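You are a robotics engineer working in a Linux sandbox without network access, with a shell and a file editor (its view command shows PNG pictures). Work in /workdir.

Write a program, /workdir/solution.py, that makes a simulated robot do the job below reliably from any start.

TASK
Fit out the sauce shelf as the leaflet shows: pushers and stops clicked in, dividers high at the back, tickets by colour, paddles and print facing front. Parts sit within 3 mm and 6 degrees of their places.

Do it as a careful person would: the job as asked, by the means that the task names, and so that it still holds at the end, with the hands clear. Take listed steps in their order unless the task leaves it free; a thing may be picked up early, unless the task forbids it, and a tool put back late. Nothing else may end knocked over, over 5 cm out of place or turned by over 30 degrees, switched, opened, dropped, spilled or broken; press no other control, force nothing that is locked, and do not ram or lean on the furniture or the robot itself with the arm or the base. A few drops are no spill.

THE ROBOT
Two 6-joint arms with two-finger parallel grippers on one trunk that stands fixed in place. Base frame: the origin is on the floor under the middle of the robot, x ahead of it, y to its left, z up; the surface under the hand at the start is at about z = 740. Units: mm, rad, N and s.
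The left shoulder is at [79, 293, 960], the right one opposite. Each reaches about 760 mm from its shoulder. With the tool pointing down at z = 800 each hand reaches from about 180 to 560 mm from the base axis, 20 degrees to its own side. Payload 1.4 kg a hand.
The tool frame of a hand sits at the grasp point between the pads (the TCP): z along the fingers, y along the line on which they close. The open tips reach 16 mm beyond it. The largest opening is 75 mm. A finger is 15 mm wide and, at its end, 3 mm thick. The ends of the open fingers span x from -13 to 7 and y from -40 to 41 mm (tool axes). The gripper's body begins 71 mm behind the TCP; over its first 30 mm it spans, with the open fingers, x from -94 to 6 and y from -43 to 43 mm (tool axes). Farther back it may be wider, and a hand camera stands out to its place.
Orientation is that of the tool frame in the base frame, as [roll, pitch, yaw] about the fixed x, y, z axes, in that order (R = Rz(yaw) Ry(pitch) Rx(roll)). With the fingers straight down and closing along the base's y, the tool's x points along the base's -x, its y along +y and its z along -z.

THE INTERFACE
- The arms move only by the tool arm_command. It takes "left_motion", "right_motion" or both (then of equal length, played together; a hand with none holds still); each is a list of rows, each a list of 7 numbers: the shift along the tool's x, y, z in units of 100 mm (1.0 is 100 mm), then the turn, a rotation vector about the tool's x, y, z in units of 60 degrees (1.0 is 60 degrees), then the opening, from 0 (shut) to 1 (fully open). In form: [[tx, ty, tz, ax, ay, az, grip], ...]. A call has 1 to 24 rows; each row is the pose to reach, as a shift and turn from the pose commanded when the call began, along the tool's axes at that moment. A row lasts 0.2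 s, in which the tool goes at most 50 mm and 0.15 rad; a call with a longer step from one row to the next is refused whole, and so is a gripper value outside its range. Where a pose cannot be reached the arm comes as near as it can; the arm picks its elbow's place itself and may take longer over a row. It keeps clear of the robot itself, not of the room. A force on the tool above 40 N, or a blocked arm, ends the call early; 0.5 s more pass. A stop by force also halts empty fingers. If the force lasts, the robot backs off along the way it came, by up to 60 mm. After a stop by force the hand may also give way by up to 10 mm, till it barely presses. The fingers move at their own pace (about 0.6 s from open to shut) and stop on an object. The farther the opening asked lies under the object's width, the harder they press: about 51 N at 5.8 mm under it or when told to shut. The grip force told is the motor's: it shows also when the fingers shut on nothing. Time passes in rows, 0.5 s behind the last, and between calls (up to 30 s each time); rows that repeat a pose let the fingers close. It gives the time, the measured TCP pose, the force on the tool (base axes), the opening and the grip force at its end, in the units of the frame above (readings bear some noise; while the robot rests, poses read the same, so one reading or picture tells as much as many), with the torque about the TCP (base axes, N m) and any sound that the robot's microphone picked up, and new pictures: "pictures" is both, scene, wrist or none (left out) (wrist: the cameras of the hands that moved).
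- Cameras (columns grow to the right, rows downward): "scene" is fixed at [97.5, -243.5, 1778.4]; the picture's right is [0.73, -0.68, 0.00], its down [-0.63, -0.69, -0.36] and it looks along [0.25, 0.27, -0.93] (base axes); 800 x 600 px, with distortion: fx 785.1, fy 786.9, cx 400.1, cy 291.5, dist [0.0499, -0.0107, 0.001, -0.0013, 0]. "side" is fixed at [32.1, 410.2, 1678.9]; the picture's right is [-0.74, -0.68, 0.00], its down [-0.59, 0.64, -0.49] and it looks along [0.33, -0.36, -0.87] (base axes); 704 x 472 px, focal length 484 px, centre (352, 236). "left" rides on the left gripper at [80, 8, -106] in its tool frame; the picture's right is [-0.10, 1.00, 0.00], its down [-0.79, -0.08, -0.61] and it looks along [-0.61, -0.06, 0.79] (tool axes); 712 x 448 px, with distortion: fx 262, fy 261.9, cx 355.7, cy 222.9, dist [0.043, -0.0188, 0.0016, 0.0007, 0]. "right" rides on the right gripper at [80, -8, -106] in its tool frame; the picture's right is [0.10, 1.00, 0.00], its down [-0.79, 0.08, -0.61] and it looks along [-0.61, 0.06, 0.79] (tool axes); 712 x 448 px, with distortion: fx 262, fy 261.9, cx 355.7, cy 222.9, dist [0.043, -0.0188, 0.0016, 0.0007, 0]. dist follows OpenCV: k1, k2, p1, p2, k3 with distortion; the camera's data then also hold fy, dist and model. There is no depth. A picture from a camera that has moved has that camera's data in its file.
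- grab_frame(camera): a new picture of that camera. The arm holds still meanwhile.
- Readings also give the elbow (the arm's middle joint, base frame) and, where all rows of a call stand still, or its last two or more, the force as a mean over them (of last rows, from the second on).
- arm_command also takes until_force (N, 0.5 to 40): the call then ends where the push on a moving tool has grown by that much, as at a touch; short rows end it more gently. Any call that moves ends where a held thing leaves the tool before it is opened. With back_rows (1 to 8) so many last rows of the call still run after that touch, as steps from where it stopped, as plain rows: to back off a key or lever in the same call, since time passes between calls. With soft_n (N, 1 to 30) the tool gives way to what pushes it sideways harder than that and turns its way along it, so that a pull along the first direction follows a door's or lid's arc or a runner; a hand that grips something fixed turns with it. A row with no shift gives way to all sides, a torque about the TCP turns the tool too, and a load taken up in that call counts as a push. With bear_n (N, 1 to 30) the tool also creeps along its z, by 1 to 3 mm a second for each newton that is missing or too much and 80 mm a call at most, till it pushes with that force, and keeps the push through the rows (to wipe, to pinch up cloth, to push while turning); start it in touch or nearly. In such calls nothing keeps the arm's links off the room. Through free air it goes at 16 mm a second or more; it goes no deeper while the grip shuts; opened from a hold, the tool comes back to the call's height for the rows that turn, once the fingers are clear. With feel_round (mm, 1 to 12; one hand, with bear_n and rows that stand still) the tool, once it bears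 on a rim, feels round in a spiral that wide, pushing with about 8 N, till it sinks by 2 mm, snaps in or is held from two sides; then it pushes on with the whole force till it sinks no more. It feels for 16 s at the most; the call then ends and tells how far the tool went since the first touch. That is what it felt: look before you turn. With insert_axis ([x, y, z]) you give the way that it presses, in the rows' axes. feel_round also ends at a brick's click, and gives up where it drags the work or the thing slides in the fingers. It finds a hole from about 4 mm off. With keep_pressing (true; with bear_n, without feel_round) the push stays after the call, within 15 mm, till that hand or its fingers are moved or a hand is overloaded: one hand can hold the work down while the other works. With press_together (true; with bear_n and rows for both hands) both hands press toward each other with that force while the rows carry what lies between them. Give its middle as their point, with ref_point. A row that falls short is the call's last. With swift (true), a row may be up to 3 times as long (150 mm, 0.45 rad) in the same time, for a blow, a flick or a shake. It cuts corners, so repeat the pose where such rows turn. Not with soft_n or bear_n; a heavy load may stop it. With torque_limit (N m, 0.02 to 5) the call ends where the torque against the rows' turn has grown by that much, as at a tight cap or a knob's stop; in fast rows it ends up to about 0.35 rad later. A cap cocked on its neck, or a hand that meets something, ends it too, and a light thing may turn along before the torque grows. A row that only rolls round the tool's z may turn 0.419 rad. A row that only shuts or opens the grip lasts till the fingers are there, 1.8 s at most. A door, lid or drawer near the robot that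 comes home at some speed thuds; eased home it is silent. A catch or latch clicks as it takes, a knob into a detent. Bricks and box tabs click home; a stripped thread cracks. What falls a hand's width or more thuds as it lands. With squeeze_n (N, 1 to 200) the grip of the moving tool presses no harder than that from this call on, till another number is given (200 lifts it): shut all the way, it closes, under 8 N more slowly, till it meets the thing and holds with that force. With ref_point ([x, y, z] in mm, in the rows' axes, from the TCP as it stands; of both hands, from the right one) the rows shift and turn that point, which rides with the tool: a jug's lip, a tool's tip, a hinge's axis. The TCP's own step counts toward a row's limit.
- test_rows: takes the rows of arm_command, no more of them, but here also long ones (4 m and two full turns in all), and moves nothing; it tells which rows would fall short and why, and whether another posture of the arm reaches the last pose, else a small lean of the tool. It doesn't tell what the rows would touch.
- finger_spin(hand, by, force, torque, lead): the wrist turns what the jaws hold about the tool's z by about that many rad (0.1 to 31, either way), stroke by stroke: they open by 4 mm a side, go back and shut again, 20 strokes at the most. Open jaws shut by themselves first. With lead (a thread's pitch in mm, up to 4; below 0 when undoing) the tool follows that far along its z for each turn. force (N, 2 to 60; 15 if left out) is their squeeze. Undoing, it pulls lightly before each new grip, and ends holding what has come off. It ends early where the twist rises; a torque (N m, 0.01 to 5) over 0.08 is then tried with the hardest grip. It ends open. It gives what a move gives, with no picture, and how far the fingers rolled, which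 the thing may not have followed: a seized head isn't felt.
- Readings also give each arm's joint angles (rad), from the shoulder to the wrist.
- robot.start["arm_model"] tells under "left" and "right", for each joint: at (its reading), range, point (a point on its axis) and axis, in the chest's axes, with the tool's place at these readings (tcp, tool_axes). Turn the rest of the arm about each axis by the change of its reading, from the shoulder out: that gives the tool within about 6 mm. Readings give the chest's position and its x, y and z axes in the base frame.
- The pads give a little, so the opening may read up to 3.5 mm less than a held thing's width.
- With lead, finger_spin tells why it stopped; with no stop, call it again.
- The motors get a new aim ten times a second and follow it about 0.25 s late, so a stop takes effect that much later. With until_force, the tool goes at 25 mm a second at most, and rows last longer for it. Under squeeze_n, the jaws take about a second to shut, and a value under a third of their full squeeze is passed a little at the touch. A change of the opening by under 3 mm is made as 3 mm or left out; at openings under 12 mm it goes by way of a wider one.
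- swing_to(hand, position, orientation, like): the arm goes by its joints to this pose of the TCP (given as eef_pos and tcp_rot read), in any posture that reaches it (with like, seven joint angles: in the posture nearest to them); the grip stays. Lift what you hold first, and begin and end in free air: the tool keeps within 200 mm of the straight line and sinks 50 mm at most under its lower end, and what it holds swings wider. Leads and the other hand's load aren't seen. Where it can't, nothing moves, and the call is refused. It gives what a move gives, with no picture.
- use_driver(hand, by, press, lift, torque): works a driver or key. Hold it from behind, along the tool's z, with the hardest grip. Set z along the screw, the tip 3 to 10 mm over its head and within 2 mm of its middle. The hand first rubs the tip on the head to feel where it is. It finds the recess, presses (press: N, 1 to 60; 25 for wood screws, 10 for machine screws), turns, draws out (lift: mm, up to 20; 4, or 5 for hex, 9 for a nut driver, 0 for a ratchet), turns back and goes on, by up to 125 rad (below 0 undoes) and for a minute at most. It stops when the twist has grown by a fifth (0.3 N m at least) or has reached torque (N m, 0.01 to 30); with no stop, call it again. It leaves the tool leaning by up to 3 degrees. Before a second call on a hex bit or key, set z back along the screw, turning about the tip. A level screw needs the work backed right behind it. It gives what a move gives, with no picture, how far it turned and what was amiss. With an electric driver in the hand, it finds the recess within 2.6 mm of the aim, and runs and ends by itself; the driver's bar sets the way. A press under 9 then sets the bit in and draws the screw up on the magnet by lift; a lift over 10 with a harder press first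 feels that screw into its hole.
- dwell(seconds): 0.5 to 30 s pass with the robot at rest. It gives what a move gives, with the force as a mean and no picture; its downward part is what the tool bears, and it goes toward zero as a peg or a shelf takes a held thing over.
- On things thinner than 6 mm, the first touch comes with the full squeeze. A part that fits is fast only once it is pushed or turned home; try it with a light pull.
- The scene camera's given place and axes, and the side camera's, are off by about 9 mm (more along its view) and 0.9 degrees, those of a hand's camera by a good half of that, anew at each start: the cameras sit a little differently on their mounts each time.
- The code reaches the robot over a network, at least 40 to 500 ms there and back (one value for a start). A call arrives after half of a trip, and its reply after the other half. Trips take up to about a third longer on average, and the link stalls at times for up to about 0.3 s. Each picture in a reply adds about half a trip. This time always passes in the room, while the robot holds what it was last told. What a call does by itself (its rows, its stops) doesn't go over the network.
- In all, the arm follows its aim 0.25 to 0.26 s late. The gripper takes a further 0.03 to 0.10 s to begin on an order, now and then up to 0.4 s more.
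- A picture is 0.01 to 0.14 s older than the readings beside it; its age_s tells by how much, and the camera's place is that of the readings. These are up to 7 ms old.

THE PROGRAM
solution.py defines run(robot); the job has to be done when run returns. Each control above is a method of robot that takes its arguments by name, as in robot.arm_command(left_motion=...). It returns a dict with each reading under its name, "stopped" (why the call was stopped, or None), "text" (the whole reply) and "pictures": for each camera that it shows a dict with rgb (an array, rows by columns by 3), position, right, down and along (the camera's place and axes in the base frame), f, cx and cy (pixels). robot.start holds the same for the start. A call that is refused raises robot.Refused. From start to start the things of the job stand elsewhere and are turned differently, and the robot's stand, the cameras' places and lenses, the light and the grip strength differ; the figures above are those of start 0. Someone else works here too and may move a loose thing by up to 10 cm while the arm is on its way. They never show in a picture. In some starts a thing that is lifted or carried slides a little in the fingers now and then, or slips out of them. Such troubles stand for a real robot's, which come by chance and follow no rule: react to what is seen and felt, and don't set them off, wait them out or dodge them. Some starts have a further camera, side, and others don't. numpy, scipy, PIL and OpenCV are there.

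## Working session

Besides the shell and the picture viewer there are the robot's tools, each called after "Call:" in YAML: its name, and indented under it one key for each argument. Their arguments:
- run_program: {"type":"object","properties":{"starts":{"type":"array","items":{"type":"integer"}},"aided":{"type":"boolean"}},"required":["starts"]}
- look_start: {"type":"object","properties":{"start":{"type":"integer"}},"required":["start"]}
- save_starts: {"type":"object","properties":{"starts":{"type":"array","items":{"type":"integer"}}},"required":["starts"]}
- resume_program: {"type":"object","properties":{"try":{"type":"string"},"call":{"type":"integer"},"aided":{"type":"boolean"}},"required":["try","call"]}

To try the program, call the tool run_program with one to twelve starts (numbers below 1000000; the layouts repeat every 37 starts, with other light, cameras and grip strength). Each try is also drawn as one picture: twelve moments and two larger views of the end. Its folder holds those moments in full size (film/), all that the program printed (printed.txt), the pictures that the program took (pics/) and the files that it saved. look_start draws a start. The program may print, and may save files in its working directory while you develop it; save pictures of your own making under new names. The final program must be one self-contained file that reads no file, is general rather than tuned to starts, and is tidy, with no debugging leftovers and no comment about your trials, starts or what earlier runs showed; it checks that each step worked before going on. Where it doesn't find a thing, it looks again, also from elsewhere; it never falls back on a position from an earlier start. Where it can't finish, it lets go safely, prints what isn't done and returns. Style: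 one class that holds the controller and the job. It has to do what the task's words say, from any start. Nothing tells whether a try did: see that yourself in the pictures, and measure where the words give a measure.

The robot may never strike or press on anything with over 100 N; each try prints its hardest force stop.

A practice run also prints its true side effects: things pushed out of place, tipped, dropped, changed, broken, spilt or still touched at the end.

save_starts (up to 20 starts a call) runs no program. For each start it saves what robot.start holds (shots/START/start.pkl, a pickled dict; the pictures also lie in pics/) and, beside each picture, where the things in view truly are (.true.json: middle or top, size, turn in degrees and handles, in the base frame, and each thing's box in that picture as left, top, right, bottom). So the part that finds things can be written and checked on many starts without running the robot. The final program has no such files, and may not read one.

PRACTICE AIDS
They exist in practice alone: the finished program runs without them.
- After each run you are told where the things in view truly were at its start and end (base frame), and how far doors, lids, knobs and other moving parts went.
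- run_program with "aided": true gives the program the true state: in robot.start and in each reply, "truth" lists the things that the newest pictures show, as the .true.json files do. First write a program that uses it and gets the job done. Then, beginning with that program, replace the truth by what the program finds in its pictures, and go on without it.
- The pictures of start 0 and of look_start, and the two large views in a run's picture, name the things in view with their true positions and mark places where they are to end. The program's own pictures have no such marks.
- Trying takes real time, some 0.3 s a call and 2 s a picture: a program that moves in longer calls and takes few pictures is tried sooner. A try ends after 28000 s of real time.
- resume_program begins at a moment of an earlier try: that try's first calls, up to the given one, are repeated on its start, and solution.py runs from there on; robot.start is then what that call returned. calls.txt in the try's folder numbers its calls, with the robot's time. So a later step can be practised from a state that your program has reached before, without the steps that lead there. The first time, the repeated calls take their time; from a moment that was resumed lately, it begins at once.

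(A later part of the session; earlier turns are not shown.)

```bash
cd /workdir; cat src/d_vision.py
```

```text
    # ------------------------------------------------------------ seeing

    def snap(self, camera):
        """A new picture, taken once the arms have come to rest."""
        self.take_reading(self.robot.dwell(seconds=.5))
        reading = self.robot.grab_frame(camera=camera.name)
        for arm in self.arms:
            arm.hand.shape = hand_shape(self.reading[arm.side + "_finger_gap"], arm.sense)
        return self.view_of(camera, reading["pictures"][camera.name])

    def view_of(self, camera, picture):
        return Record(camera=camera, T=self.where(camera),
                      hands=[(arm.hand.shape, self.where(arm.hand, camera)) for arm in self.arms],
                      image=cv2.GaussianBlur(picture["rgb"].astype(np.float32), (0, 0), .6),
                      focal=(picture["f"], picture.get("fy", picture["f"])), centre=(picture["cx"], picture["cy"]),
                      dist=picture.get("dist", np.zeros(5)))

    def scenery(self, view, thing):
        """All other things, in the camera's frame."""
        return [hand for hand in view.hands if not thing.arm] + [
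            (other.shape, inv(view.T) @ self.where(other)) for other in self.things()
            if other is not thing and not (thing.whole and other in self.fitted())]

    def outline(self, view, form, T, scenery):
        """The points of a shape's outline that the camera should see, and the change of colour at each."""
        eye = inv(T)[:3, 3]
        rays, pixels = unit(form.points - eye), project(view, carry(T, form.points))
        on = np.flatnonzero((np.einsum("nfi,ni->nf", form.faces, rays).prod(1) < 0) & in_frame(view, pixels))
        on = on[np.unique(np.c_[form.line[on], pixels[on] // 1.5], axis=0, return_index=True)[1]]
        faces, radius = form.faces[on], form.radius[on]
        outward = unit(np.cross(form.along[on], rays[on]))
        outward *= np.sign((outward * faces.sum(1)).sum(1, keepdims=True))
        points = form.points[on] + radius * (outward - faces.sum(1) / (1 + faces.prod(1).sum(1, keepdims=True)))
        pixel = norm(points - eye, axis=1, keepdims=True) / view.focal[0]
        depth, _ = cast([(form, T, -.15)] + [(*other, 1.5) for other in scenery], np.zeros(3),
                        carry(T, form.points[on]))
        beside = carry(T, form.points[on] + 2 * pixel * outward)
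        beyond, behind = cast([(form, T, 0)] + [(*other, 0) for other in scenery], np.zeros(3), beside)
        unknown = np.isinf(beyond) & ~self.hits_table(view, beside, 55)
        behind[unknown] = COLOURS["room"]
        own = np.array([body.colour for body in form.solids])[form.owner[on]]
        faint = norm(own - behind, axis=1) < 45
        contrast = unit(np.where(faint[:, None], 1, own - behind - form.by_hue * (own - behind).mean(1)[:, None]))
        seen = (depth >= 1) & (~faint | (own == COLOURS["clear"]).all(1))
        return Record(points=points[seen], along=form.along[on][seen], outward=outward[seen],
                      faces=faces[seen], owner=form.owner[on][seen],  # DEV
                      line=form.line[on][seen], contrast=contrast[seen], faint=faint[seen],
                      say=np.where(faint | unknown, .35, 1)[seen])

    def off_table(self, points):
        """How far points lie outside the part of the table on which the things stood at first."""
        return (points[:, :2] @ self.table[:, :2].T + self.table[:, 2]).max(1)

    def hits_table(self, view, rays, margin):
        rays = rays @ view.T[:3, :3].T
        return self.off_table(view.T[:3, 3] + rays * (view.T[2, 3] - TABLE_Z) / np.maximum(-rays[:, 2:], 1e-3)) < margin

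    def guesses(self, view, rim, T, cov, blur):
        """A few steps, within cov, that bring the outline near to edges of the picture."""
        some = self.random.permutation(len(rim.points))[:160]
        points, normals = rim.points[some], trace(view, rim, T)[1][some]
        slope = np.array([carry(T @ step_pose(1e-4 * e) - T, points) for e in np.eye(6)]) / 1e-4
        root, kept, scale = np.linalg.cholesky(cov), np.zeros((1, 6)), 1.2
        for _ in range(4):
            width = np.clip(blur * scale / 4, 1, 6)
            image = cv2.GaussianBlur(view.image, (0, 0), width * .7)
            draws = np.vstack([kept, kept[self.random.integers(len(kept), size=1200)]
                               + scale * self.random.normal(size=(1200, 6))])
            moved = project(view, carry(T, points) + np.tensordot(draws @ root.T, slope, 1))
            fall = ((sample(image, moved - width * normals) - sample(image, moved + width * normals))
                    * rim.contrast[some]).sum(2)
            score = np.tanh(np.where(rim.faint[some], np.abs(fall), fall) / 30).mean(1) - .003 * (draws ** 2).sum(1)
            kept, scale = draws[np.argsort(-score)[:25]], scale * .45
        return kept[[0, 4, 12]] @ root.T

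    def refine(self, view, form, T, cov, scenery, step, reaches):
        """Fits the outline to the edges by least squares, starting from the pose T moved by step."""
        fit = Record(step=step, share=0., count=0)
        for turn, reach in enumerate(reaches):
            if turn % 2 == 0:
                fit.rim = self.outline(view, form, T @ step_pose(fit.step), scenery)
            if len(fit.rim.points) < 15:
                return Record(step=step, share=0., count=0)
            pixels, normals, rate = trace(view, fit.rim, T @ step_pose(fit.step))
            offset, strength = seek_edges(view, fit.rim, pixels, normals, reach)
            wanted, miss = offset + rate @ fit.step, offset
            for width in (reach, reach / 2, reach / 3, reach / 3):
                trust = np.clip(strength / 8 - .2, 0, 1) / (1 + (miss / width) ** 2) ** 2
                shared = .2 ** 2 + (.12 * norm(rate[:, :3], axis=1)) ** 2       # the error common to an edge
                weights = trust / (.4 ** 2 + np.bincount(fit.rim.line, trust)[fit.rim.line] * shared / 2)
                fit.weight, fit.pull = rate.T * weights @ rate, rate.T * weights @ wanted
                fit.step = np.linalg.solve(inv(cov) + fit.weight, fit.pull)
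                miss = wanted - rate @ fit.step
            fit.good = (np.abs(miss) < np.maximum(1.1, .4 * norm(rate[:, :3], axis=1))) & (strength > 3)
            fit.share, fit.count = np.average(fit.good, weights=fit.rim.say), len(miss)
        return fit

    def best_fit(self, view, thing, noise=spread(.1, .1, .1, .06, .06, .06)):
        """Fits a thing near where it is expected; None if too little of it is in view."""
        T, slope = self.relation(thing, view.camera)
        form = self.held(thing) and thing.shape.held or thing.whole or thing.shape
        cov, scenery = slope @ self.cov @ slope.T + noise, self.scenery(view, thing)
        rim = self.outline(view, form, T, scenery)
        if len(rim.points) < 25:
            return None
        rate = trace(view, rim, T)[2]
        blur = np.sqrt(np.quantile(((rate @ cov) * rate).sum(1), .7))
        steps = [np.zeros(6), *(self.guesses(view, rim, T, cov, blur) if blur > 2 else ())]
        fits = [self.refine(view, form, T, cov, scenery, step, (6, 4, 3, 2.5)) for step in steps]
        fits.append(self.refine(view, form, T, cov, scenery, np.zeros(6), (2, 2.5)))
        for fit in fits:
            fit.slope, fit.noise = slope, noise
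            fit.share *= min(2 * fit.count / len(rim.points), 1) * (fit.step @ inv(cov) @ fit.step < 60)
        self.note("fit", view, thing, T, cov, max(fits, key=lambda fit: fit.share), blur)  # DEV
        return max(fits, key=lambda fit: fit.share)

    def accept(self, view, fit, least=.7):
        """Takes a fit into the filter if the picture bears out that share of its outline."""
        if fit is None or fit.share < least:
            return False
        self.correct(fit.slope, fit.weight, fit.pull, fit.noise)
        view.T = self.where(view.camera)
        view.hands = [(arm.hand.shape, self.where(arm.hand, view.camera)) for arm in self.arms]
        return True

    def observe(self, view, thing, least=.7):
        return self.accept(view, self.best_fit(view, thing), least)

    def matches(self, view, placed, stances, centre, reach, grain, count=1):
        """Where on the table, within reach of centre, the picture looks like the shapes: (score, pose) pairs."""
        eye, foot = view.T[:3, 3], pose(*centre, TABLE_Z)
        corners = np.vstack([carry(foot @ stance @ T, form.corners) for stance in stances for form, T in placed])
        level = corners[:, 2].mean()
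        shadows = eye + (corners - eye) * (level - eye[2]) / (corners[:, 2:] - eye[2])
        half, shifts = int(np.abs(shadows[:, :2] - centre).max() / grain) + 6, int(reach / grain)

        def grid(n):
            xy = np.moveaxis(np.mgrid[-n:n + 1, -n:n + 1], 0, 2) * grain + centre
            return np.dstack([xy, np.full(xy.shape[:2], level)])

        rays = carry(inv(view.T), grid(half + shifts))
        pixels = project(view, rays)
        seen = in_frame(view, pixels)
        seen[seen] = cast([(*hand, 4) for hand in view.hands], np.zeros(3), rays[seen])[0] > 1
        if not seen.any():
            return []
        ground = tone(sample(view.image, pixels))
        ground[~seen] = np.median(ground[seen], axis=0)
        found = []
        for stance in stances:
            depth, colour = cast([(form, foot @ stance @ T, 0) for form, T in placed], eye,
                                 grid(half).reshape(-1, 3) - eye)
            mask = cv2.dilate(np.isfinite(depth).reshape(2 * half + 1, -1).astype(np.float32), np.ones((9, 9)))
            model = cv2.GaussianBlur(tone(colour).reshape(*mask.shape, 3), (0, 0), .8)
            score = likeness(ground, model, mask)
            for _ in range(count):
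                row, column = np.unravel_index(score.argmax(), score.shape)
                shift = pose((row - shifts) * grain, (column - shifts) * grain)
                found.append((score[row, column], shift @ foot @ stance))
                cv2.circle(score, (int(column), int(row)), int(40 / grain), -1, -1)
        return found

    def vacant(self, thing, T, margin):
        """Whether a thing at T would have its middle clear of the robot and, by margin, of all known things."""
        middle = carry(T, [thing.shape.middle])
        return ahead_of_robot(middle) > 15 and all(
            distance(other.shape.solids, carry(inv(self.where(other)), middle)) > margin - 7 * (other in self.holders)
            for other in self.things())

    def search(self, views, thing, centre, reach):
        """Seeks a thing of unknown pose on the table, within reach of centre; all the views have to agree."""
        self.put(thing, None, None)
        placed = [(thing.shape, np.eye(4))] + [(part.shape, part.T) for part in self.parts if part.parent is thing]
        if thing.name in ("shelf", "rack"):
            grain, rough = 3, [pose(yaw=yaw) for yaw in (-14, 0, 14)]
            fine = [pose(yaw=yaw) for yaw in range(-20, 21, 5)]
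        else:
            grain, rough, fine = 2, stances(thing.shape, 120), stances(thing.shape, 15)

        def ranked(*how):
            return sorted((match for view in views for match in self.matches(view, placed, *how)), key=lambda m: -m[0])

        best = 0, None
        spots = [(score, T) for score, T in ranked(rough, np.array(centre), reach, 4, 6) if self.vacant(thing, T, 15)]
        for _, guess in distinct(spots, thing, 35, 4)[:5]:
            for score, T in distinct(ranked(fine, carry(guess, thing.shape.middle)[:2], 24, grain), thing, 35, .35):
                share = self.agreement(views, thing, T) if score > .4 and self.vacant(thing, T, 15) else 0
                self.note("try", thing, T, score, share)  # DEV
                if share > .7 and share + score / 2 > best[0]:
                    best = share + score / 2, T
            if best[0] > 1.15:
                break
        if best[0]:
            self.put(thing, None, best[1], on_table(best[1], 5, 7))
        return bool(best[0])

    def agreement(self, views, thing, T):
        """The share of a thing's outline that the views show, if it stands at about T."""
        cov = on_table(T, 4, 6) + spread(2, 2, 2, .5, .5, .5)
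        fits = [self.refine(view, thing.whole or thing.shape, inv(view.T) @ T, cov, self.scenery(view, thing),
                            np.zeros(6), (8, 5, 3, 2.5)) for view in views]
        shares = [fit.share for fit in fits if fit.count > 45]
        return np.mean(shares) if len(shares) >= min(2, len(views)) else 0.

    def evidence(self, view, part):
        """A grid of rays, each with how much more it shows the part than the scenery, and the scenery's depth."""
        rays = np.dstack([*np.mgrid[-170:171, -110:111] / 130, np.ones((341, 221))])
        pixels = project(view, rays)
        seen, rays = tone(sample(view.image, pixels)).reshape(-1, 3), rays.reshape(-1, 3)
        depth, colour = cast([(*other, 1) for other in self.scenery(view, part)], np.zeros(3), rays)
        sure = in_frame(view, pixels).ravel() & (np.isfinite(depth) | self.hits_table(view, rays, 50))
        expected = tone(colour)
        for shade in np.unique(colour[sure], axis=0):
            same = sure & (colour == shade).all(1)
            expected[same] = np.median(seen[same], axis=0)
        own = tone(part.shape.solids[0].colour) + np.median((expected - tone(colour))[sure], axis=0)
        if part.name in ("ticket", "header"):
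            sure = in_frame(view, pixels).ravel()
        odds = np.tanh((norm(seen - expected, axis=1) - norm(seen - own, axis=1)) / .15).clip(-.7) * sure
        odds = cv2.morphologyEx(odds.reshape(341, 221), cv2.MORPH_CLOSE, np.ones((5, 5)))
        return np.dstack([odds, depth.clip(0, 9999).reshape(odds.shape)]).astype(np.float32)

    def cover(self, view, evidence, points, turns, middles):
        """How much evidence a part, given by points round its middle, covers in each of many poses."""
        middles, turns = carry(inv(view.T), middles), view.T[:3, :3].T @ turns.as_matrix()
        area = np.abs(np.einsum("ni,nij->nj", unit(middles), turns)) @ unit(1 / points.std(0))
        points = points @ turns.transpose(0, 2, 1) + middles[:, None]
        found = sample(evidence, 130 * points[..., 1::-1] / np.maximum(points[..., 2:], 1) + (110, 170))
        return area * (found[..., 0] * (points[..., 2] < found[..., 1] + 4)).mean(1)

    def landings(self, views, part, centre):
        """Poses near centre in which a fallen part explains the views, with their scores."""
        form, hinge, count = part.shape, unit(np.array(KINDS[part.name].feet[1])), 30000
        maps, points = [self.evidence(view, part) for view in views], filling(form, 90, self.random) - form.middle

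        def rate(turns, middles):
            covers = [self.cover(view, found, points, turns, middles) for view, found in zip(views, maps)]
            return np.mean(covers, 0) - (norm(middles[:, :2] - centre, axis=1) / 400) ** 2

        wild = self.random.uniform(0, 1, (count, 1)) ** 2
        turns = (Rotation.from_rotvec(self.random.normal(0, (.3, .3, 2), (count, 3)) * wild)
                 * Rotation.from_matrix(part.last[:3, :3])
                 * Rotation.from_rotvec(self.random.normal(0, 1.2, (count, 1)) * hinge))
        middles = np.r_[centre, 0] + self.random.normal(size=(count, 3)) * (25 + 75 * wild)
        middles[:, 2] = TABLE_Z + self.random.uniform(0, 25, count) - (turns.as_matrix()[:, 2] @ points.T).min(1)
        order = np.argsort(-rate(turns, middles))
        cells = np.c_[middles[:, :2] // 25, turns.as_matrix()[:, 2, 2].round()][order]
        kept = order[np.sort(np.unique(cells, axis=0, return_index=True)[1])[:80]]
        levers = 1.7 * np.sqrt(points.var(0).sum() - points.var(0))
        for scale in np.geomspace(6, .7, 20):
            steps = self.random.normal(0, scale, (2400, 6)) * (np.arange(2400) % 30 > 0)[:, None]
            turns = turns[kept.repeat(30)] * Rotation.from_rotvec(steps[:, 3:] / levers)
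            middles = middles[kept.repeat(30)] + steps[:, :3]
            scores = rate(turns, middles)
            kept = scores.reshape(80, 30).argmax(1) + 30 * np.arange(80)
        self.maps = maps  # DEV
        return [(scores[k], pose(*middles[k]) @ step_pose(np.r_[0, 0, 0, turns[k].as_rotvec()]) @ pose(*-form.middle))
                for k in kept[np.argsort(-scores[kept])]]

    def search_fallen(self, views, part, centre):
        """Seeks a part that has fallen near centre and may now lie or lean on anything."""
        best = 0, None
        for score, T in distinct(self.landings(views, part, centre), part, 20, .5):
            share, T = self.triangulate(views, part, T, spread(4, 4, 4, 6, 6, 6))
            self.note("try", part, T, score, share)  # DEV
            if share > .7 and share + score / 2 > best[0] and self.vacant(part, T, 1):
                best = share + score / 2, T
        if best[0]:
            T = self.triangulate(views, part, best[1], spread(4, 4, 4, 9, 9, 9))[1]
            self.put(part, None, T @ self.way_round(views, part, T), spread(2, 2, 2, 2, 2, 2))
            self.observe(views[-1], part)

    def way_round(self, views, part, T):
        """The half turn, if any, that a stop's or ticket's outline leaves open, judged by its print and last pose."""
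        def odds(turn):
            U, last = T @ turn, part.last
            prior = U[2, 2] * last[2, 2] + .2 * U[:3, 1] @ last[:3, 1] - norm((U - last)[:2, 3]) / 60
            return prior + sum(5 * self.lettering(view, part, inv(view.T) @ U) for view in views)

        if part.name not in ("stop", "ticket"):
            return np.eye(4)
        upside_down = pose(z=part.shape.corners[:, 2].max(), roll=180)
        return max([np.eye(4), pose(yaw=180), upside_down, upside_down @ pose(yaw=180)], key=odds)

    def lettering(self, view, part, T):
        """Positive if there is print where a ticket at T has its name, negative if not, zero if that is hidden."""
        rays = carry(T, list(itertools.product([-2.5], range(-16, 17), range(27, 33))))
        depth, _ = cast([(*other, 4) for other in self.scenery(view, part)], np.zeros(3), rays)
        pixels = project(view, rays).reshape(33, 6, 2)
        hidden = ((1 - depth) * norm(rays, axis=1) > 8).reshape(33, 6) | ~in_frame(view, pixels)
        if part.name != "ticket" or hidden.any(1).mean() > .7 or unit(rays[0]) @ T[:3, 0] < .25:
            return 0.
        return np.tanh(norm(sample(view.image, pixels)[~hidden.any(1)].std(0).mean(0)) / 22) - .5

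    def triangulate(self, views, thing, T, cov):
        """Fits a thing near T to all the views at once: the share of its outline that they show, and its pose."""
        step = np.zeros(6)
        for reach in (8, 5, 3, 2.5):
            fits = [self.refine(view, thing.shape, inv(view.T) @ T @ step_pose(step), cov * (reach / 8) ** 4,
                                self.scenery(view, thing), np.zeros(6), [reach]) for view in views]
            fits = [fit for fit in fits if fit.count > 30]
            if len(fits) < 2:
                return 0., T
            weight = sum(fit.weight for fit in fits)
            step = np.linalg.solve(inv(cov) + weight, sum(fit.pull for fit in fits) + weight @ step)
        return np.mean([fit.share for fit in fits]), T @ step_pose(step)

    def measure(self, view, thing):
        """Observes a thing that may have slid: True if it is there, False if not, None if it is hidden."""
        if self.held(thing):
            self.loosen(thing, in_hand(thing.T, .5, 1))
            sink = np.r_[15 * self.where(thing)[2, :3], 0, 0, 0]
            slides = [in_hand(thing.T, 4, 10), np.outer(sink, sink), in_hand(thing.T, 10, 20)]
        elif thing.parent and (thing.clicked or thing.name != "pusher"):
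            slides = [4 * in_seat(thing)]
        else:
            slides = [on_table(thing.T, 6, 5)]
        fit, cov = self.best_fit(view, thing), self.cov
        if fit and fit.share < .75:
            tries = [(max(.7, fit.share + .15), fit, cov)]
            for slide in slides:
                self.cov = cov.copy()
                self.loosen(thing, slide)
                fit = self.best_fit(view, thing, spread(1, 1, 1, .3, .3, .3))
                tries.append((fit.share, fit, self.cov))
            _, fit, self.cov = max(tries, key=lambda tried: tried[0])
            if self.cov is not cov:  # DEV
                self.note("SLID", self.label(thing), fit.step * [1, 1, 1, 57, 57, 57])  # DEV
        return fit and self.accept(view, fit, .5)

    def look(self, arm, *things):
        """Takes a picture from the hand, gets its bearings from what stands around, and measures the things."""
        view = self.snap(arm.camera)
        for holder in sorted(filter(self.known, self.holders), key=lambda holder: norm((holder.T - view.T)[:3, 3])):
            if holder not in things:
                self.observe(view, holder)
        view.missing = [thing for thing in things if self.measure(view, thing) is False]
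        return view
```

```bash
cd /workdir; cat src/f_plan.py src/g_handle.py
```

```text
    # ------------------------------------------------------------ planning

    def posture_costs(self, arm, hands):
        """How awkward each hand pose is; infinite where the arm cannot take it, or not lift from it."""
        shift = pose(*arm.chain.origin) @ inv(arm.base.T)
        q = np.stack([joint_angles(arm.chain, shift @ pose(z=z) @ hands) for z in (0, 35)]) - arm.errors[0]
        margin = np.minimum(q - arm.chain.low, arm.chain.high - q).min((0, -1))
        stretch = (.42 / np.maximum(q[..., 2].min(0), .1)) ** 4
        pitch = np.degrees(np.arctan2(-hands[..., 2, 0], -hands[..., 2, 2]))
        usable = (margin > .1) & (-50 < pitch) & (pitch < 70) & (hands[..., 2, 2] < -.25)
        tilt = ((pitch - 15) / 35) ** 2 + 2 * hands[..., 2, 1] ** 2
        return np.where(usable, tilt + .15 / np.maximum(margin, .1) + stretch, np.inf)

    def hold_costs(self, part, grasps, poses):
        """Each arm paired with each grasp, and what these holds cost with the part in each of the poses."""
        holds, hands = list(itertools.product(self.arms, grasps)), poses[:, None] @ np.array([g.T for g in grasps])
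        costs = np.hstack([self.posture_costs(arm, hands) for arm in self.arms]) + [grasp.cost for _, grasp in holds]
        for arm, shunned in part.shunned:
            costs += [3 * (other is arm and norm(pose_step(inv(shunned.T) @ grasp.T) * [1, 1, 1, 60, 60, 60]) < 20)
                      for other, grasp in holds]
        return holds, costs

    def clearance(self, arm, part, place, grasp, play):
        """The room round the hand when it holds a part at a place or opens by play; its body's counts half."""
        hand, room = pose(z=4 * grasp.by_tips) @ place @ grasp.T, np.inf
        shut, opened = hand_shape(grasp.width, arm.sense), hand_shape(grasp.width + play, arm.sense)
        if separation([*opened.solids, arm.housing], part.shape, inv(grasp.T)) < 3:
            return 0.
        others = [(thing.shape, inv(hand) @ self.where(thing)) for thing in self.things()
                  if thing is not part and norm((self.where(thing) - hand)[:2, 3]) < 360]
        for solids, share in (([*opened.untraced, *shut.untraced, arm.housing], .5), (opened.traced + shut.traced, 1)):
            corners = carry(hand, np.vstack([body.corners for body in solids]))
            room = min(room, ahead_of_robot(corners), share * (corners[:, 2].min() - TABLE_Z))
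            for form, T in others:
                gap = separation(solids, form, T) if room > 0 else 0
                room = min(room, max(share * gap, 1.4 + gap / 12 if form is self.header.shape else 0))   # it gives way
        return room

    @staticmethod
    def hands_apart(part, *holds):
        """The room between two hands that hold a part, and between them and the part when they open."""
        rooms = []
        for (arm, grasp), (other, other_grasp) in itertools.permutations(holds):
            opened = [*hand_shape(grasp.width + GRASP_PLAY, arm.sense).solids, arm.housing]
            shut, T = hand_shape(other_grasp.width, other.sense), inv(grasp.T) @ other_grasp.T
            rooms += [separation(opened, part.shape, inv(grasp.T)), separation(opened, shut, T),
                      separation(hand_shape(grasp.width, arm.sense).traced, shut, T),
                      distance(opened, carry(T, other.housing.corners)) / 2]
        return min(rooms)

    def free_spots(self, part):
        """Spots on the table that are clear of all other things."""
        others = [(thing.shape.solids, inv(self.where(thing))) for thing in self.things() if thing is not part]
        points = np.array(list(itertools.product(range(200, 620, 45), range(-560, 560, 45), [TABLE_Z + 8])))
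        return [pose(*point[:2], TABLE_Z) for point in points[self.off_table(points) < -15]
                if all(distance(solids, carry(T, [point])) > 50 for solids, T in others)]

    def rests(self, part):
        """Places where a part can be put down on its way: (holder, pose on it) pairs."""
        if part.name == "divider":
            places = [(self.shelf, pose(0, y, 11)) for y in DIVIDER_ROWS]
        elif part.name == "stop":
            places = [(self.small_rack, pose(x, 48)) for x in (-60, 0, 60)]
        elif part.name == "ticket":
            places = [(self.shelf, pose(-106, y, 10)) for y in LANES.values()]
            places += [(self.small_rack, pose(x, y)) for x in (-60, 0, 60) for y in (-48, 48)]
        elif part.name == "pusher":
            spots = [(self.shelf, pose(-22, y, 14)) for y in LANES.values()]
            spots += [(None, spot) for spot in self.free_spots(part)]
            ups = np.array([(0, 0, 1), (1, 0, 0), self.where(part)[2, :3]])
            ways = [T for T in stances(part.shape, 30) if (ups @ T[2, :3]).max() > .95]
            return [(holder, spot @ way) for holder, spot in spots for way in ways]
        else:
            places = []
        return [(holder, T) for holder, T in places
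                if all(norm((self.where(holder) @ T - self.where(thing))[:3, 3]) > 15 for thing in self.things())]

    def meetings(self, part, giver, grasp):
        """Poses in the air in which one hand can offer a part, and what each hold of the other hand costs there."""
        hands = np.array([pose(400, y, TABLE_Z + 230, pitch=-pitch, roll=-giver.sense * roll) @ tool_pose(0, 0, 0, yaw)
                          for y in (-90, 0, 90) for pitch in (0, 25, 50) for roll in (10, 30, 50, 70)
                          for yaw in range(0, 360, 15)])
        poses = hands @ inv(grasp)
        holds, costs = self.hold_costs(part, KINDS[part.name].grasps, poses)
        costs += self.posture_costs(giver, hands)[:, None] + [np.inf if arm is giver else 0 for arm, _ in holds]
        apart = giver.sense * (poses[:, 1] @ np.transpose([g.T[:, 2] for _, g in holds]) - hands[:, 1, 2:3])
        return poses, costs + np.where(apart > .7, 4 / np.maximum(apart, .7) ** 2, np.inf)

    def plan(self, part, goal, giver=None, giving=None):
        """The first move of the best way to bring a part to its goal, from where it is or out of a giver's grasp."""
        places = [(part.parent, part.T), (self.shelf, goal), *self.rests(part)]
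        poses = np.array([self.where(holder) @ T if holder else T for holder, T in places])
        kind = KINDS[part.name]
        holds, costs = self.hold_costs(part, kind.grasps, poses)
        if giver:
            meetings, meeting_costs = self.meetings(part, giver, giving.T)
            costs[0] = meeting_costs.min(0)
        detour = 4 + norm(poses[:, :2, 3] - poses[0, :2, 3], axis=1) / 400
        checked = set()
        while len(checked) < 1500:
            total, layers, best = np.r_[0, np.full(len(places) - 1, np.inf)], [], (np.inf, 0)
            for moves in range(1, 5):
                taken = total[:, None] + costs
                put = taken.min(0) + costs
                layers.append((taken.argmin(0), put.argmin(1)))
                total = put.min(1) + detour
                best = min(best, (total[1], moves))
                total[:2] = np.inf
            (cost, moves), place, steps = best, 1, []
            if cost == np.inf:
                break
            for sources, means in layers[moves - 1::-1]:
                steps += [(place, means[place]), (sources[means[place]], means[place])]
                place = steps[-1][0]
            if checked.issuperset(steps):
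                place, hold = steps[-2]
                return Record(cost=cost, part=part, arm=holds[hold][0], grasp=holds[hold][1], tries=0,
                              source=places[place if giver else 0], target=places[place],
                              meeting=meetings[meeting_costs[:, hold].argmin()] if giver else None)
            for place, hold in set(steps) - checked:
                checked.add((place, hold))
                arm, grasp = holds[hold]
                if giver and place == 0:
                    costs[place, hold] += tightness(self.hands_apart(part, (giver, giving), (arm, grasp)))
                    continue
                play = RELEASE_PLAY if place == 1 else GRASP_PLAY
                costs[place, hold] += tightness(self.clearance(arm, part, poses[place], grasp, play))
                q, hardest = self.angles_for(arm, poses[place] @ grasp.T), 30 if place == 1 and kind.clicks else 8
                for force, weight in ((8, 1), (hardest, .3)):
                    aim = self.lean(arm, q, (-1, 0, -force), poses[place, :3, 3])
                    costs[place, hold] += weight * self.cramp(arm, aim)
        return None

    def nearer_place(self, part, arm, grasp):
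        """A pose in easy reach in which a hand can lay down a part that lies awkwardly, or None."""
        place = self.where(part)
        way = max(stances(part.shape, 15), key=lambda T: np.sum(T[:3, :3] * place[:3, :3]))
        spots = [spot @ way for spot in self.free_spots(part) if norm((spot - place)[:2, 3]) > 100]
        for T in sorted(spots, key=lambda T: abs(norm((T - arm.base.T)[:2, 3]) - 320)):
            if (np.isfinite(self.posture_costs(arm, T @ grasp.T)) and self.clearance(arm, part, T, grasp, 30) > 1
                    and all(separation(part.shape.solids, thing.shape, inv(T) @ self.where(thing)) > 15
                            for thing in self.things())):
                return T
        return None

    def plan_pick(self, part, goal):
        """A move that picks a fallen part up, for the other hand to take over or else to lay it down nearer."""
        kind, place, moves = KINDS[part.name], self.where(part), []
        holds, (costs,) = self.hold_costs(part, kind.nips + kind.grasps[::3], place[None])
        for hold in np.flatnonzero(np.isfinite(costs)):
            arm, grasp = holds[hold]
            cost = costs[hold] + tightness(self.clearance(arm, part, place, grasp, GRASP_PLAY))
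            if cost < np.inf:
                moves.append(Record(cost=cost, part=part, arm=arm, grasp=grasp, tries=0, source=(part.parent, part.T)))
        moves = sorted(moves, key=lambda move: move.cost)[:16]
        for move in moves:
            sequel = self.plan(part, goal, move.arm, move.grasp)
            move.cost, move.target = move.cost + (sequel.cost if sequel else np.inf), (self.other(move.arm).hand, None)
        if any(move.cost < np.inf for move in moves):
            return min(moves, key=lambda move: move.cost)
        for move in moves:
            move.target = None, self.nearer_place(part, move.arm, move.grasp)
            if move.target[1] is not None:
                return move
        return None
    # ------------------------------------------------------------ handling

    def holds(self, arm):
        return abs(self.reading[arm.side + "_finger_gap"] - arm.grasp.width + 1) < 2.8

    def require(self, arm, *things):
        """Measures things from the hand and tells if it saw them; one that has left its place is to be sought."""
        missing = self.look(arm, *things).missing
        for thing in missing:
            if not self.held(thing):
                thing.doubted = (thing.parent or thing).doubted = True
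                thing.shunned.clear()
                raise RuntimeError(f"the {thing.name} isn't where it was")
        if arm.load and not self.holds(arm):
            raise RuntimeError(f"the {arm.load.name} has left the hand")
        return not missing

    def take_over(self, arm, part):
        """The part now rides in the hand, whose pads have centred it and, unless it is at their tips, squared it."""
        arm.load, T, slack = part, inv(arm.grasp.T), 3 if arm.grasp.by_tips else .25
        self.hand_to(part, arm.hand, seen_from(T, spread(.7, 3, .7, 4, 1, 4)))
        weight = inv(seen_from(T, spread(99, .6 * slack, 99, slack, 99, slack)))
        self.correct(self.relation(part, arm.hand)[1], weight, weight @ pose_step(inv(part.T) @ T), 0)

    def grip(self, arm, part, grasp):
        """Takes a part from above, or head-on out of the other hand; a grasp that fails is shunned later."""
        def at(way):
            hand = self.where(part) @ grasp.T
            back = np.array((0, 0, -1)) if self.held(part) else unit(hand[2, :3] * (1, 0, 1))
            return self.raised(arm, hand @ pose(*way * back), 0)

        arm.gap, arm.grasp = min(grasp.width + GRASP_PLAY, FULL_GAP), grasp
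        part.shunned.append((arm, grasp))
        if self.held(part):
            self.travel(arm, at(110))
            self.glide(arm, at(45))
        else:
            self.engage(arm)
            self.travel(arm, self.raised(arm, at(45), 72))
        self.require(arm, part)
        self.glide(arm, at(28), 10)
        self.settle(arm, at(0), 1.5, 8)
        self.look(arm, part)
        self.note("grasp", part.name, pose_step(grasp.T @ self.where(part, arm.hand)) * [1, 1, 1, 57, 57, 57])  # DEV
        if norm((at(0) - self.where(arm.hand))[:3, 3]) > 2:
            self.settle(arm, at(0), 1.5, 8)
        if grasp.by_tips:
            self.glide(arm, at(-7), 3)
        self.open_to(arm, 0)
        if not self.holds(arm):
            part.doubted = not self.held(part)
            self.note("gap", self.reading[arm.side + "_finger_gap"])  # DEV
            raise RuntimeError(f"the hand missed the {part.name}")
        part.shunned.pop()
        self.take_over(arm, part)

    def hand_over(self, giver, goal):
        """Passes the held part to the other hand, which takes it in a way that serves the goal."""
        part = giver.load
        move = self.plan(part, goal, giver, Record(T=inv(part.T), width=giver.grasp.width))
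        if not move:
            raise RuntimeError(f"the other hand can't take the {part.name} over")
        self.note("move over", move.arm.side, "cost", float(move.cost), move.grasp.T[:3, 3], move.grasp.T[:3, 2], "at", move.meeting[:3, 3], (move.meeting @ inv(part.T))[:3, 2], (move.meeting @ move.grasp.T)[:3, 2], move.target[1] is goal)  # DEV
        self.engage(giver)
        self.travel(giver, move.meeting @ inv(part.T))
        self.require(giver, part)
        self.grip(move.arm, part, move.grasp)
        self.move, giver.load = move, None
        self.open_to(giver, giver.grasp.width + RELEASE_PLAY)
        self.glide(giver, self.where(giver.hand) @ pose(z=-80), 12)
        self.loosen(part, in_hand(part.T, 1, 3))
        self.require(move.arm, part)

    def lift(self, arm):
        self.glide(arm, pose(z=22) @ self.where(arm.hand), 6)
        self.glide(arm, self.raised(arm, pose(z=30) @ self.where(arm.hand), 0))
        self.require(arm, arm.load)
        self.note("held", arm.load.name, pose_step(arm.grasp.T @ arm.load.T) * [1, 1, 1, 57, 57, 57], self.reading[arm.side + "_finger_gap"])  # DEV

    def relax(self, arm):
        self.play(arm, np.linspace(arm.aim, arm.q + arm.bias, 4)[1:])

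    def let_go(self, arm, holder, T, cov):
        """Opens the hand on a part that rests at T on its holder, and draws it up."""
        self.relax(arm)
        self.open_to(arm, arm.grasp.width + RELEASE_PLAY)
        self.put(arm.load, holder, T, cov)
        arm.load = None
        self.glide(arm, pose(z=40) @ self.where(arm.hand), 10)

    def feet(self, arm, holder, T):
        """Where the feet of the held part belong, and by how much they are off."""
        feet = KINDS[arm.load.name].feet
        wanted = carry(self.where(holder) @ T, feet)
        return wanted, carry(self.where(arm.load), feet) - wanted

    def over(self, arm, holder, T, height):
        """The hand pose that has the held part by height over its place."""
        return pose(z=height) @ (self.where(holder) @ T if holder else T) @ inv(arm.load.T)

    def wiggle(self, arm, holder, T, down, size=1., push=np.zeros((2, 2))):
        """Pushes each foot down and sideways while a further sideways push circles once."""
        kind, (wanted, miss) = KINDS[arm.load.name], self.feet(arm, holder, T)
        q = self.angles_for(arm, self.over(arm, holder, T, miss[:, 2].mean()))
        angles = self.random.normal(self.random.uniform(0, 2 * np.pi), norm(kind.feet[0]) / 70, 2)
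        angles = angles + np.pi / 2 * np.arange(4)[:, None]
        circles = size * kind.wiggle * np.dstack([np.cos(angles), np.sin(angles)])
        share = .5 + np.clip((miss[:, 2] - miss[:, 2].mean()) / 3, -.5, .5)
        self.play(arm, [self.eased(arm, self.lean(arm, q, np.c_[push + circle, -down * share], wanted))
                        for circle in [*circles, 0]])
        miss = self.feet(arm, holder, T)[1]
        self.note("wiggle", down, miss.ravel(), push.ravel(), self.reading[arm.side + "_contact_force"], self.reading.get("heard"))  # DEV
        return miss

    def is_in(self, part, holder, T):
        """Whether a part stands with its feet down in the place T."""
        off = self.where(part, holder) - T
        miss = carry(off, KINDS[part.name].feet)
        return miss[:, 2].max() < 4 and norm(miss, axis=1).max() < 9 and norm(off[:3, 2]) < .25

    def feel_in(self, arm, holder, T):
        """Lowers the held part on its place and wiggles it for as long as it sinks."""
        kind, push, heights = KINDS[arm.load.name], np.zeros((2, 2)), []
        self.settle(arm, self.over(arm, holder, T, kind.depth + 3), 1.5, 6, carry(arm.load.T, kind.feet))
        self.glide(arm, self.over(arm, holder, T, kind.depth - 2.5), 3)
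        miss = self.feet(arm, holder, T)[1]
        self.note("above", miss.ravel())  # DEV
        while not heights or miss[:, 2].max() > 4 and (len(heights) < 5 or heights[-1] < heights[-3] - .8):
            miss = self.wiggle(arm, holder, T, 7 if miss[:, 2].max() < kind.depth - 3 else 4,
                               .8 + .2 * min(len(heights), 4), push)
            push = np.clip(push - .1 * np.clip(miss[:, :2], -2, 2), -1, 1)
            heights.append(miss[:, 2].mean())
        self.loosen(holder, on_table(holder.T, .7, .2))

    def watchers(self, arm):
        """The hands that are to watch the held part; if its own sees it edge-on, the other one comes to its side."""
        if arm.grasp.width > 10:
            return [arm]
        other, (x, y, _) = self.other(arm), self.where(arm.hand)[:3, 3]
        other.gap, spot = FULL_GAP, pose(x, y, yaw=50 * arm.sense) @ tool_pose(-260, 0, TABLE_Z, pitch=35)
        self.travel(other, self.raised(other, spot, 145))
        return [other, arm]

    def examine(self, watchers, holder, part):
        """Measures a held part, which may have slid or swung in the fingers; False if it isn't seen."""
        self.loosen(part, in_hand(part.T, 1, 3))
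        return all([self.require(arm, holder, part) for arm in watchers])

    def gauge(self, arm, holder, T):
        """A foot that stays out stands on the rim, which tells how far from the camera the held part is."""
        part, kind = arm.load, KINDS[arm.load.name]
        ray = np.r_[unit(self.where(arm.camera, part)[:3, 3]), 0, 0, 0]
        self.loosen(part, 4 * np.outer(ray, ray))
        heights = self.feet(arm, holder, T)[1][:, 2]
        rise = np.r_[0, 0, 1, np.cross(kind.feet[heights.argmax()], (0, 0, 1))]
        before = part.T  # DEV
        self.correct(self.relation(part, holder)[1], np.outer(rise, rise),
                     rise * np.clip(kind.depth - .7 - heights.max(), -3, 3), 0)
        self.note("gauge", heights, pose_step(inv(before) @ part.T) * [1, 1, 1, 57, 57, 57])  # DEV

    def press_home(self, arm, holder, T):
        """Pushes the held part down; one that should click gets more and more force until it does."""
        if not (KINDS[arm.load.name].clicks and holder is self.shelf):
            self.wiggle(arm, holder, T, 8)
            return True
        for force in (14, 22, 30, 36):
            self.wiggle(arm, holder, T, force)
            if arm.load.clicked:
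                return True
        return False

    def seat(self, arm, holder, T):
        """Feels the held part into its place, a little farther off at each try, pushes it home and lets go."""
        part, kind = arm.load, KINDS[arm.load.name]
        self.engage(arm)
        if not self.is_in(part, holder, T):
            part.clicked = False
            self.travel(arm, self.over(arm, holder, T, kind.depth + 22))
        watchers = self.watchers(arm)
        for scatter in (0, 0, .7, 1.2, 1.5, 1.5):
            if not self.is_in(part, holder, T):
                self.examine(watchers, holder, part)
                self.feel_in(arm, holder, pose(*self.random.normal(0, scatter, 2)) @ T)
            if not self.is_in(part, holder, T):
                self.gauge(arm, holder, T)
            elif self.press_home(arm, holder, T):
                if part.clicked or self.examine(watchers, holder, part) and self.is_in(part, holder, T):
                    self.note("in", self.feet(arm, holder, T)[1].ravel(), pose_step(inv(T) @ self.where(part, holder))[3:] * 57)  # DEV
                    return self.let_go(arm, holder, T, in_seat(part))
            self.relax(arm)
            self.glide(arm, self.over(arm, holder, T, kind.depth + 11), 6)
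        raise RuntimeError(f"the {part.name} doesn't go in")

    def set_down(self, arm, holder, T):
        """Stands the held part on a level surface and lets go."""
        part = arm.load
        self.engage(arm)
        self.travel(arm, self.over(arm, holder, T, 18))
        self.require(arm, part)
        self.settle(arm, self.over(arm, holder, T, 3), 2, 6)
        self.play(arm, [self.lean(arm, self.angles_for(arm, self.over(arm, holder, T, -1)), (0, 0, -force),
                                  carry(self.where(part), part.shape.middle)) for force in (2, 3, 4)])
        self.let_go(arm, holder, T, on_table(T, 2.5, 3))

    def back_off(self, arm):
        """After a mishap: lets go of what isn't properly held or has clicked in, and rises into free air."""
        arm.bias = np.zeros(6)
        if arm.load and not self.holds(arm):
            self.put(arm.load, None, self.where(arm.load))
            arm.load.doubted, arm.load = True, None
        if arm.load and arm.load.clicked:
            self.let_go(arm, *self.move.target, in_seat(arm.load))
        self.relax(arm)
        if not arm.load:
            self.open_to(arm, max(arm.gap, self.reading[arm.side + "_finger_gap"] + 5))
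        self.glide(arm, self.raised(arm, pose(z=10) @ self.where(arm.hand), 90), 10)
```

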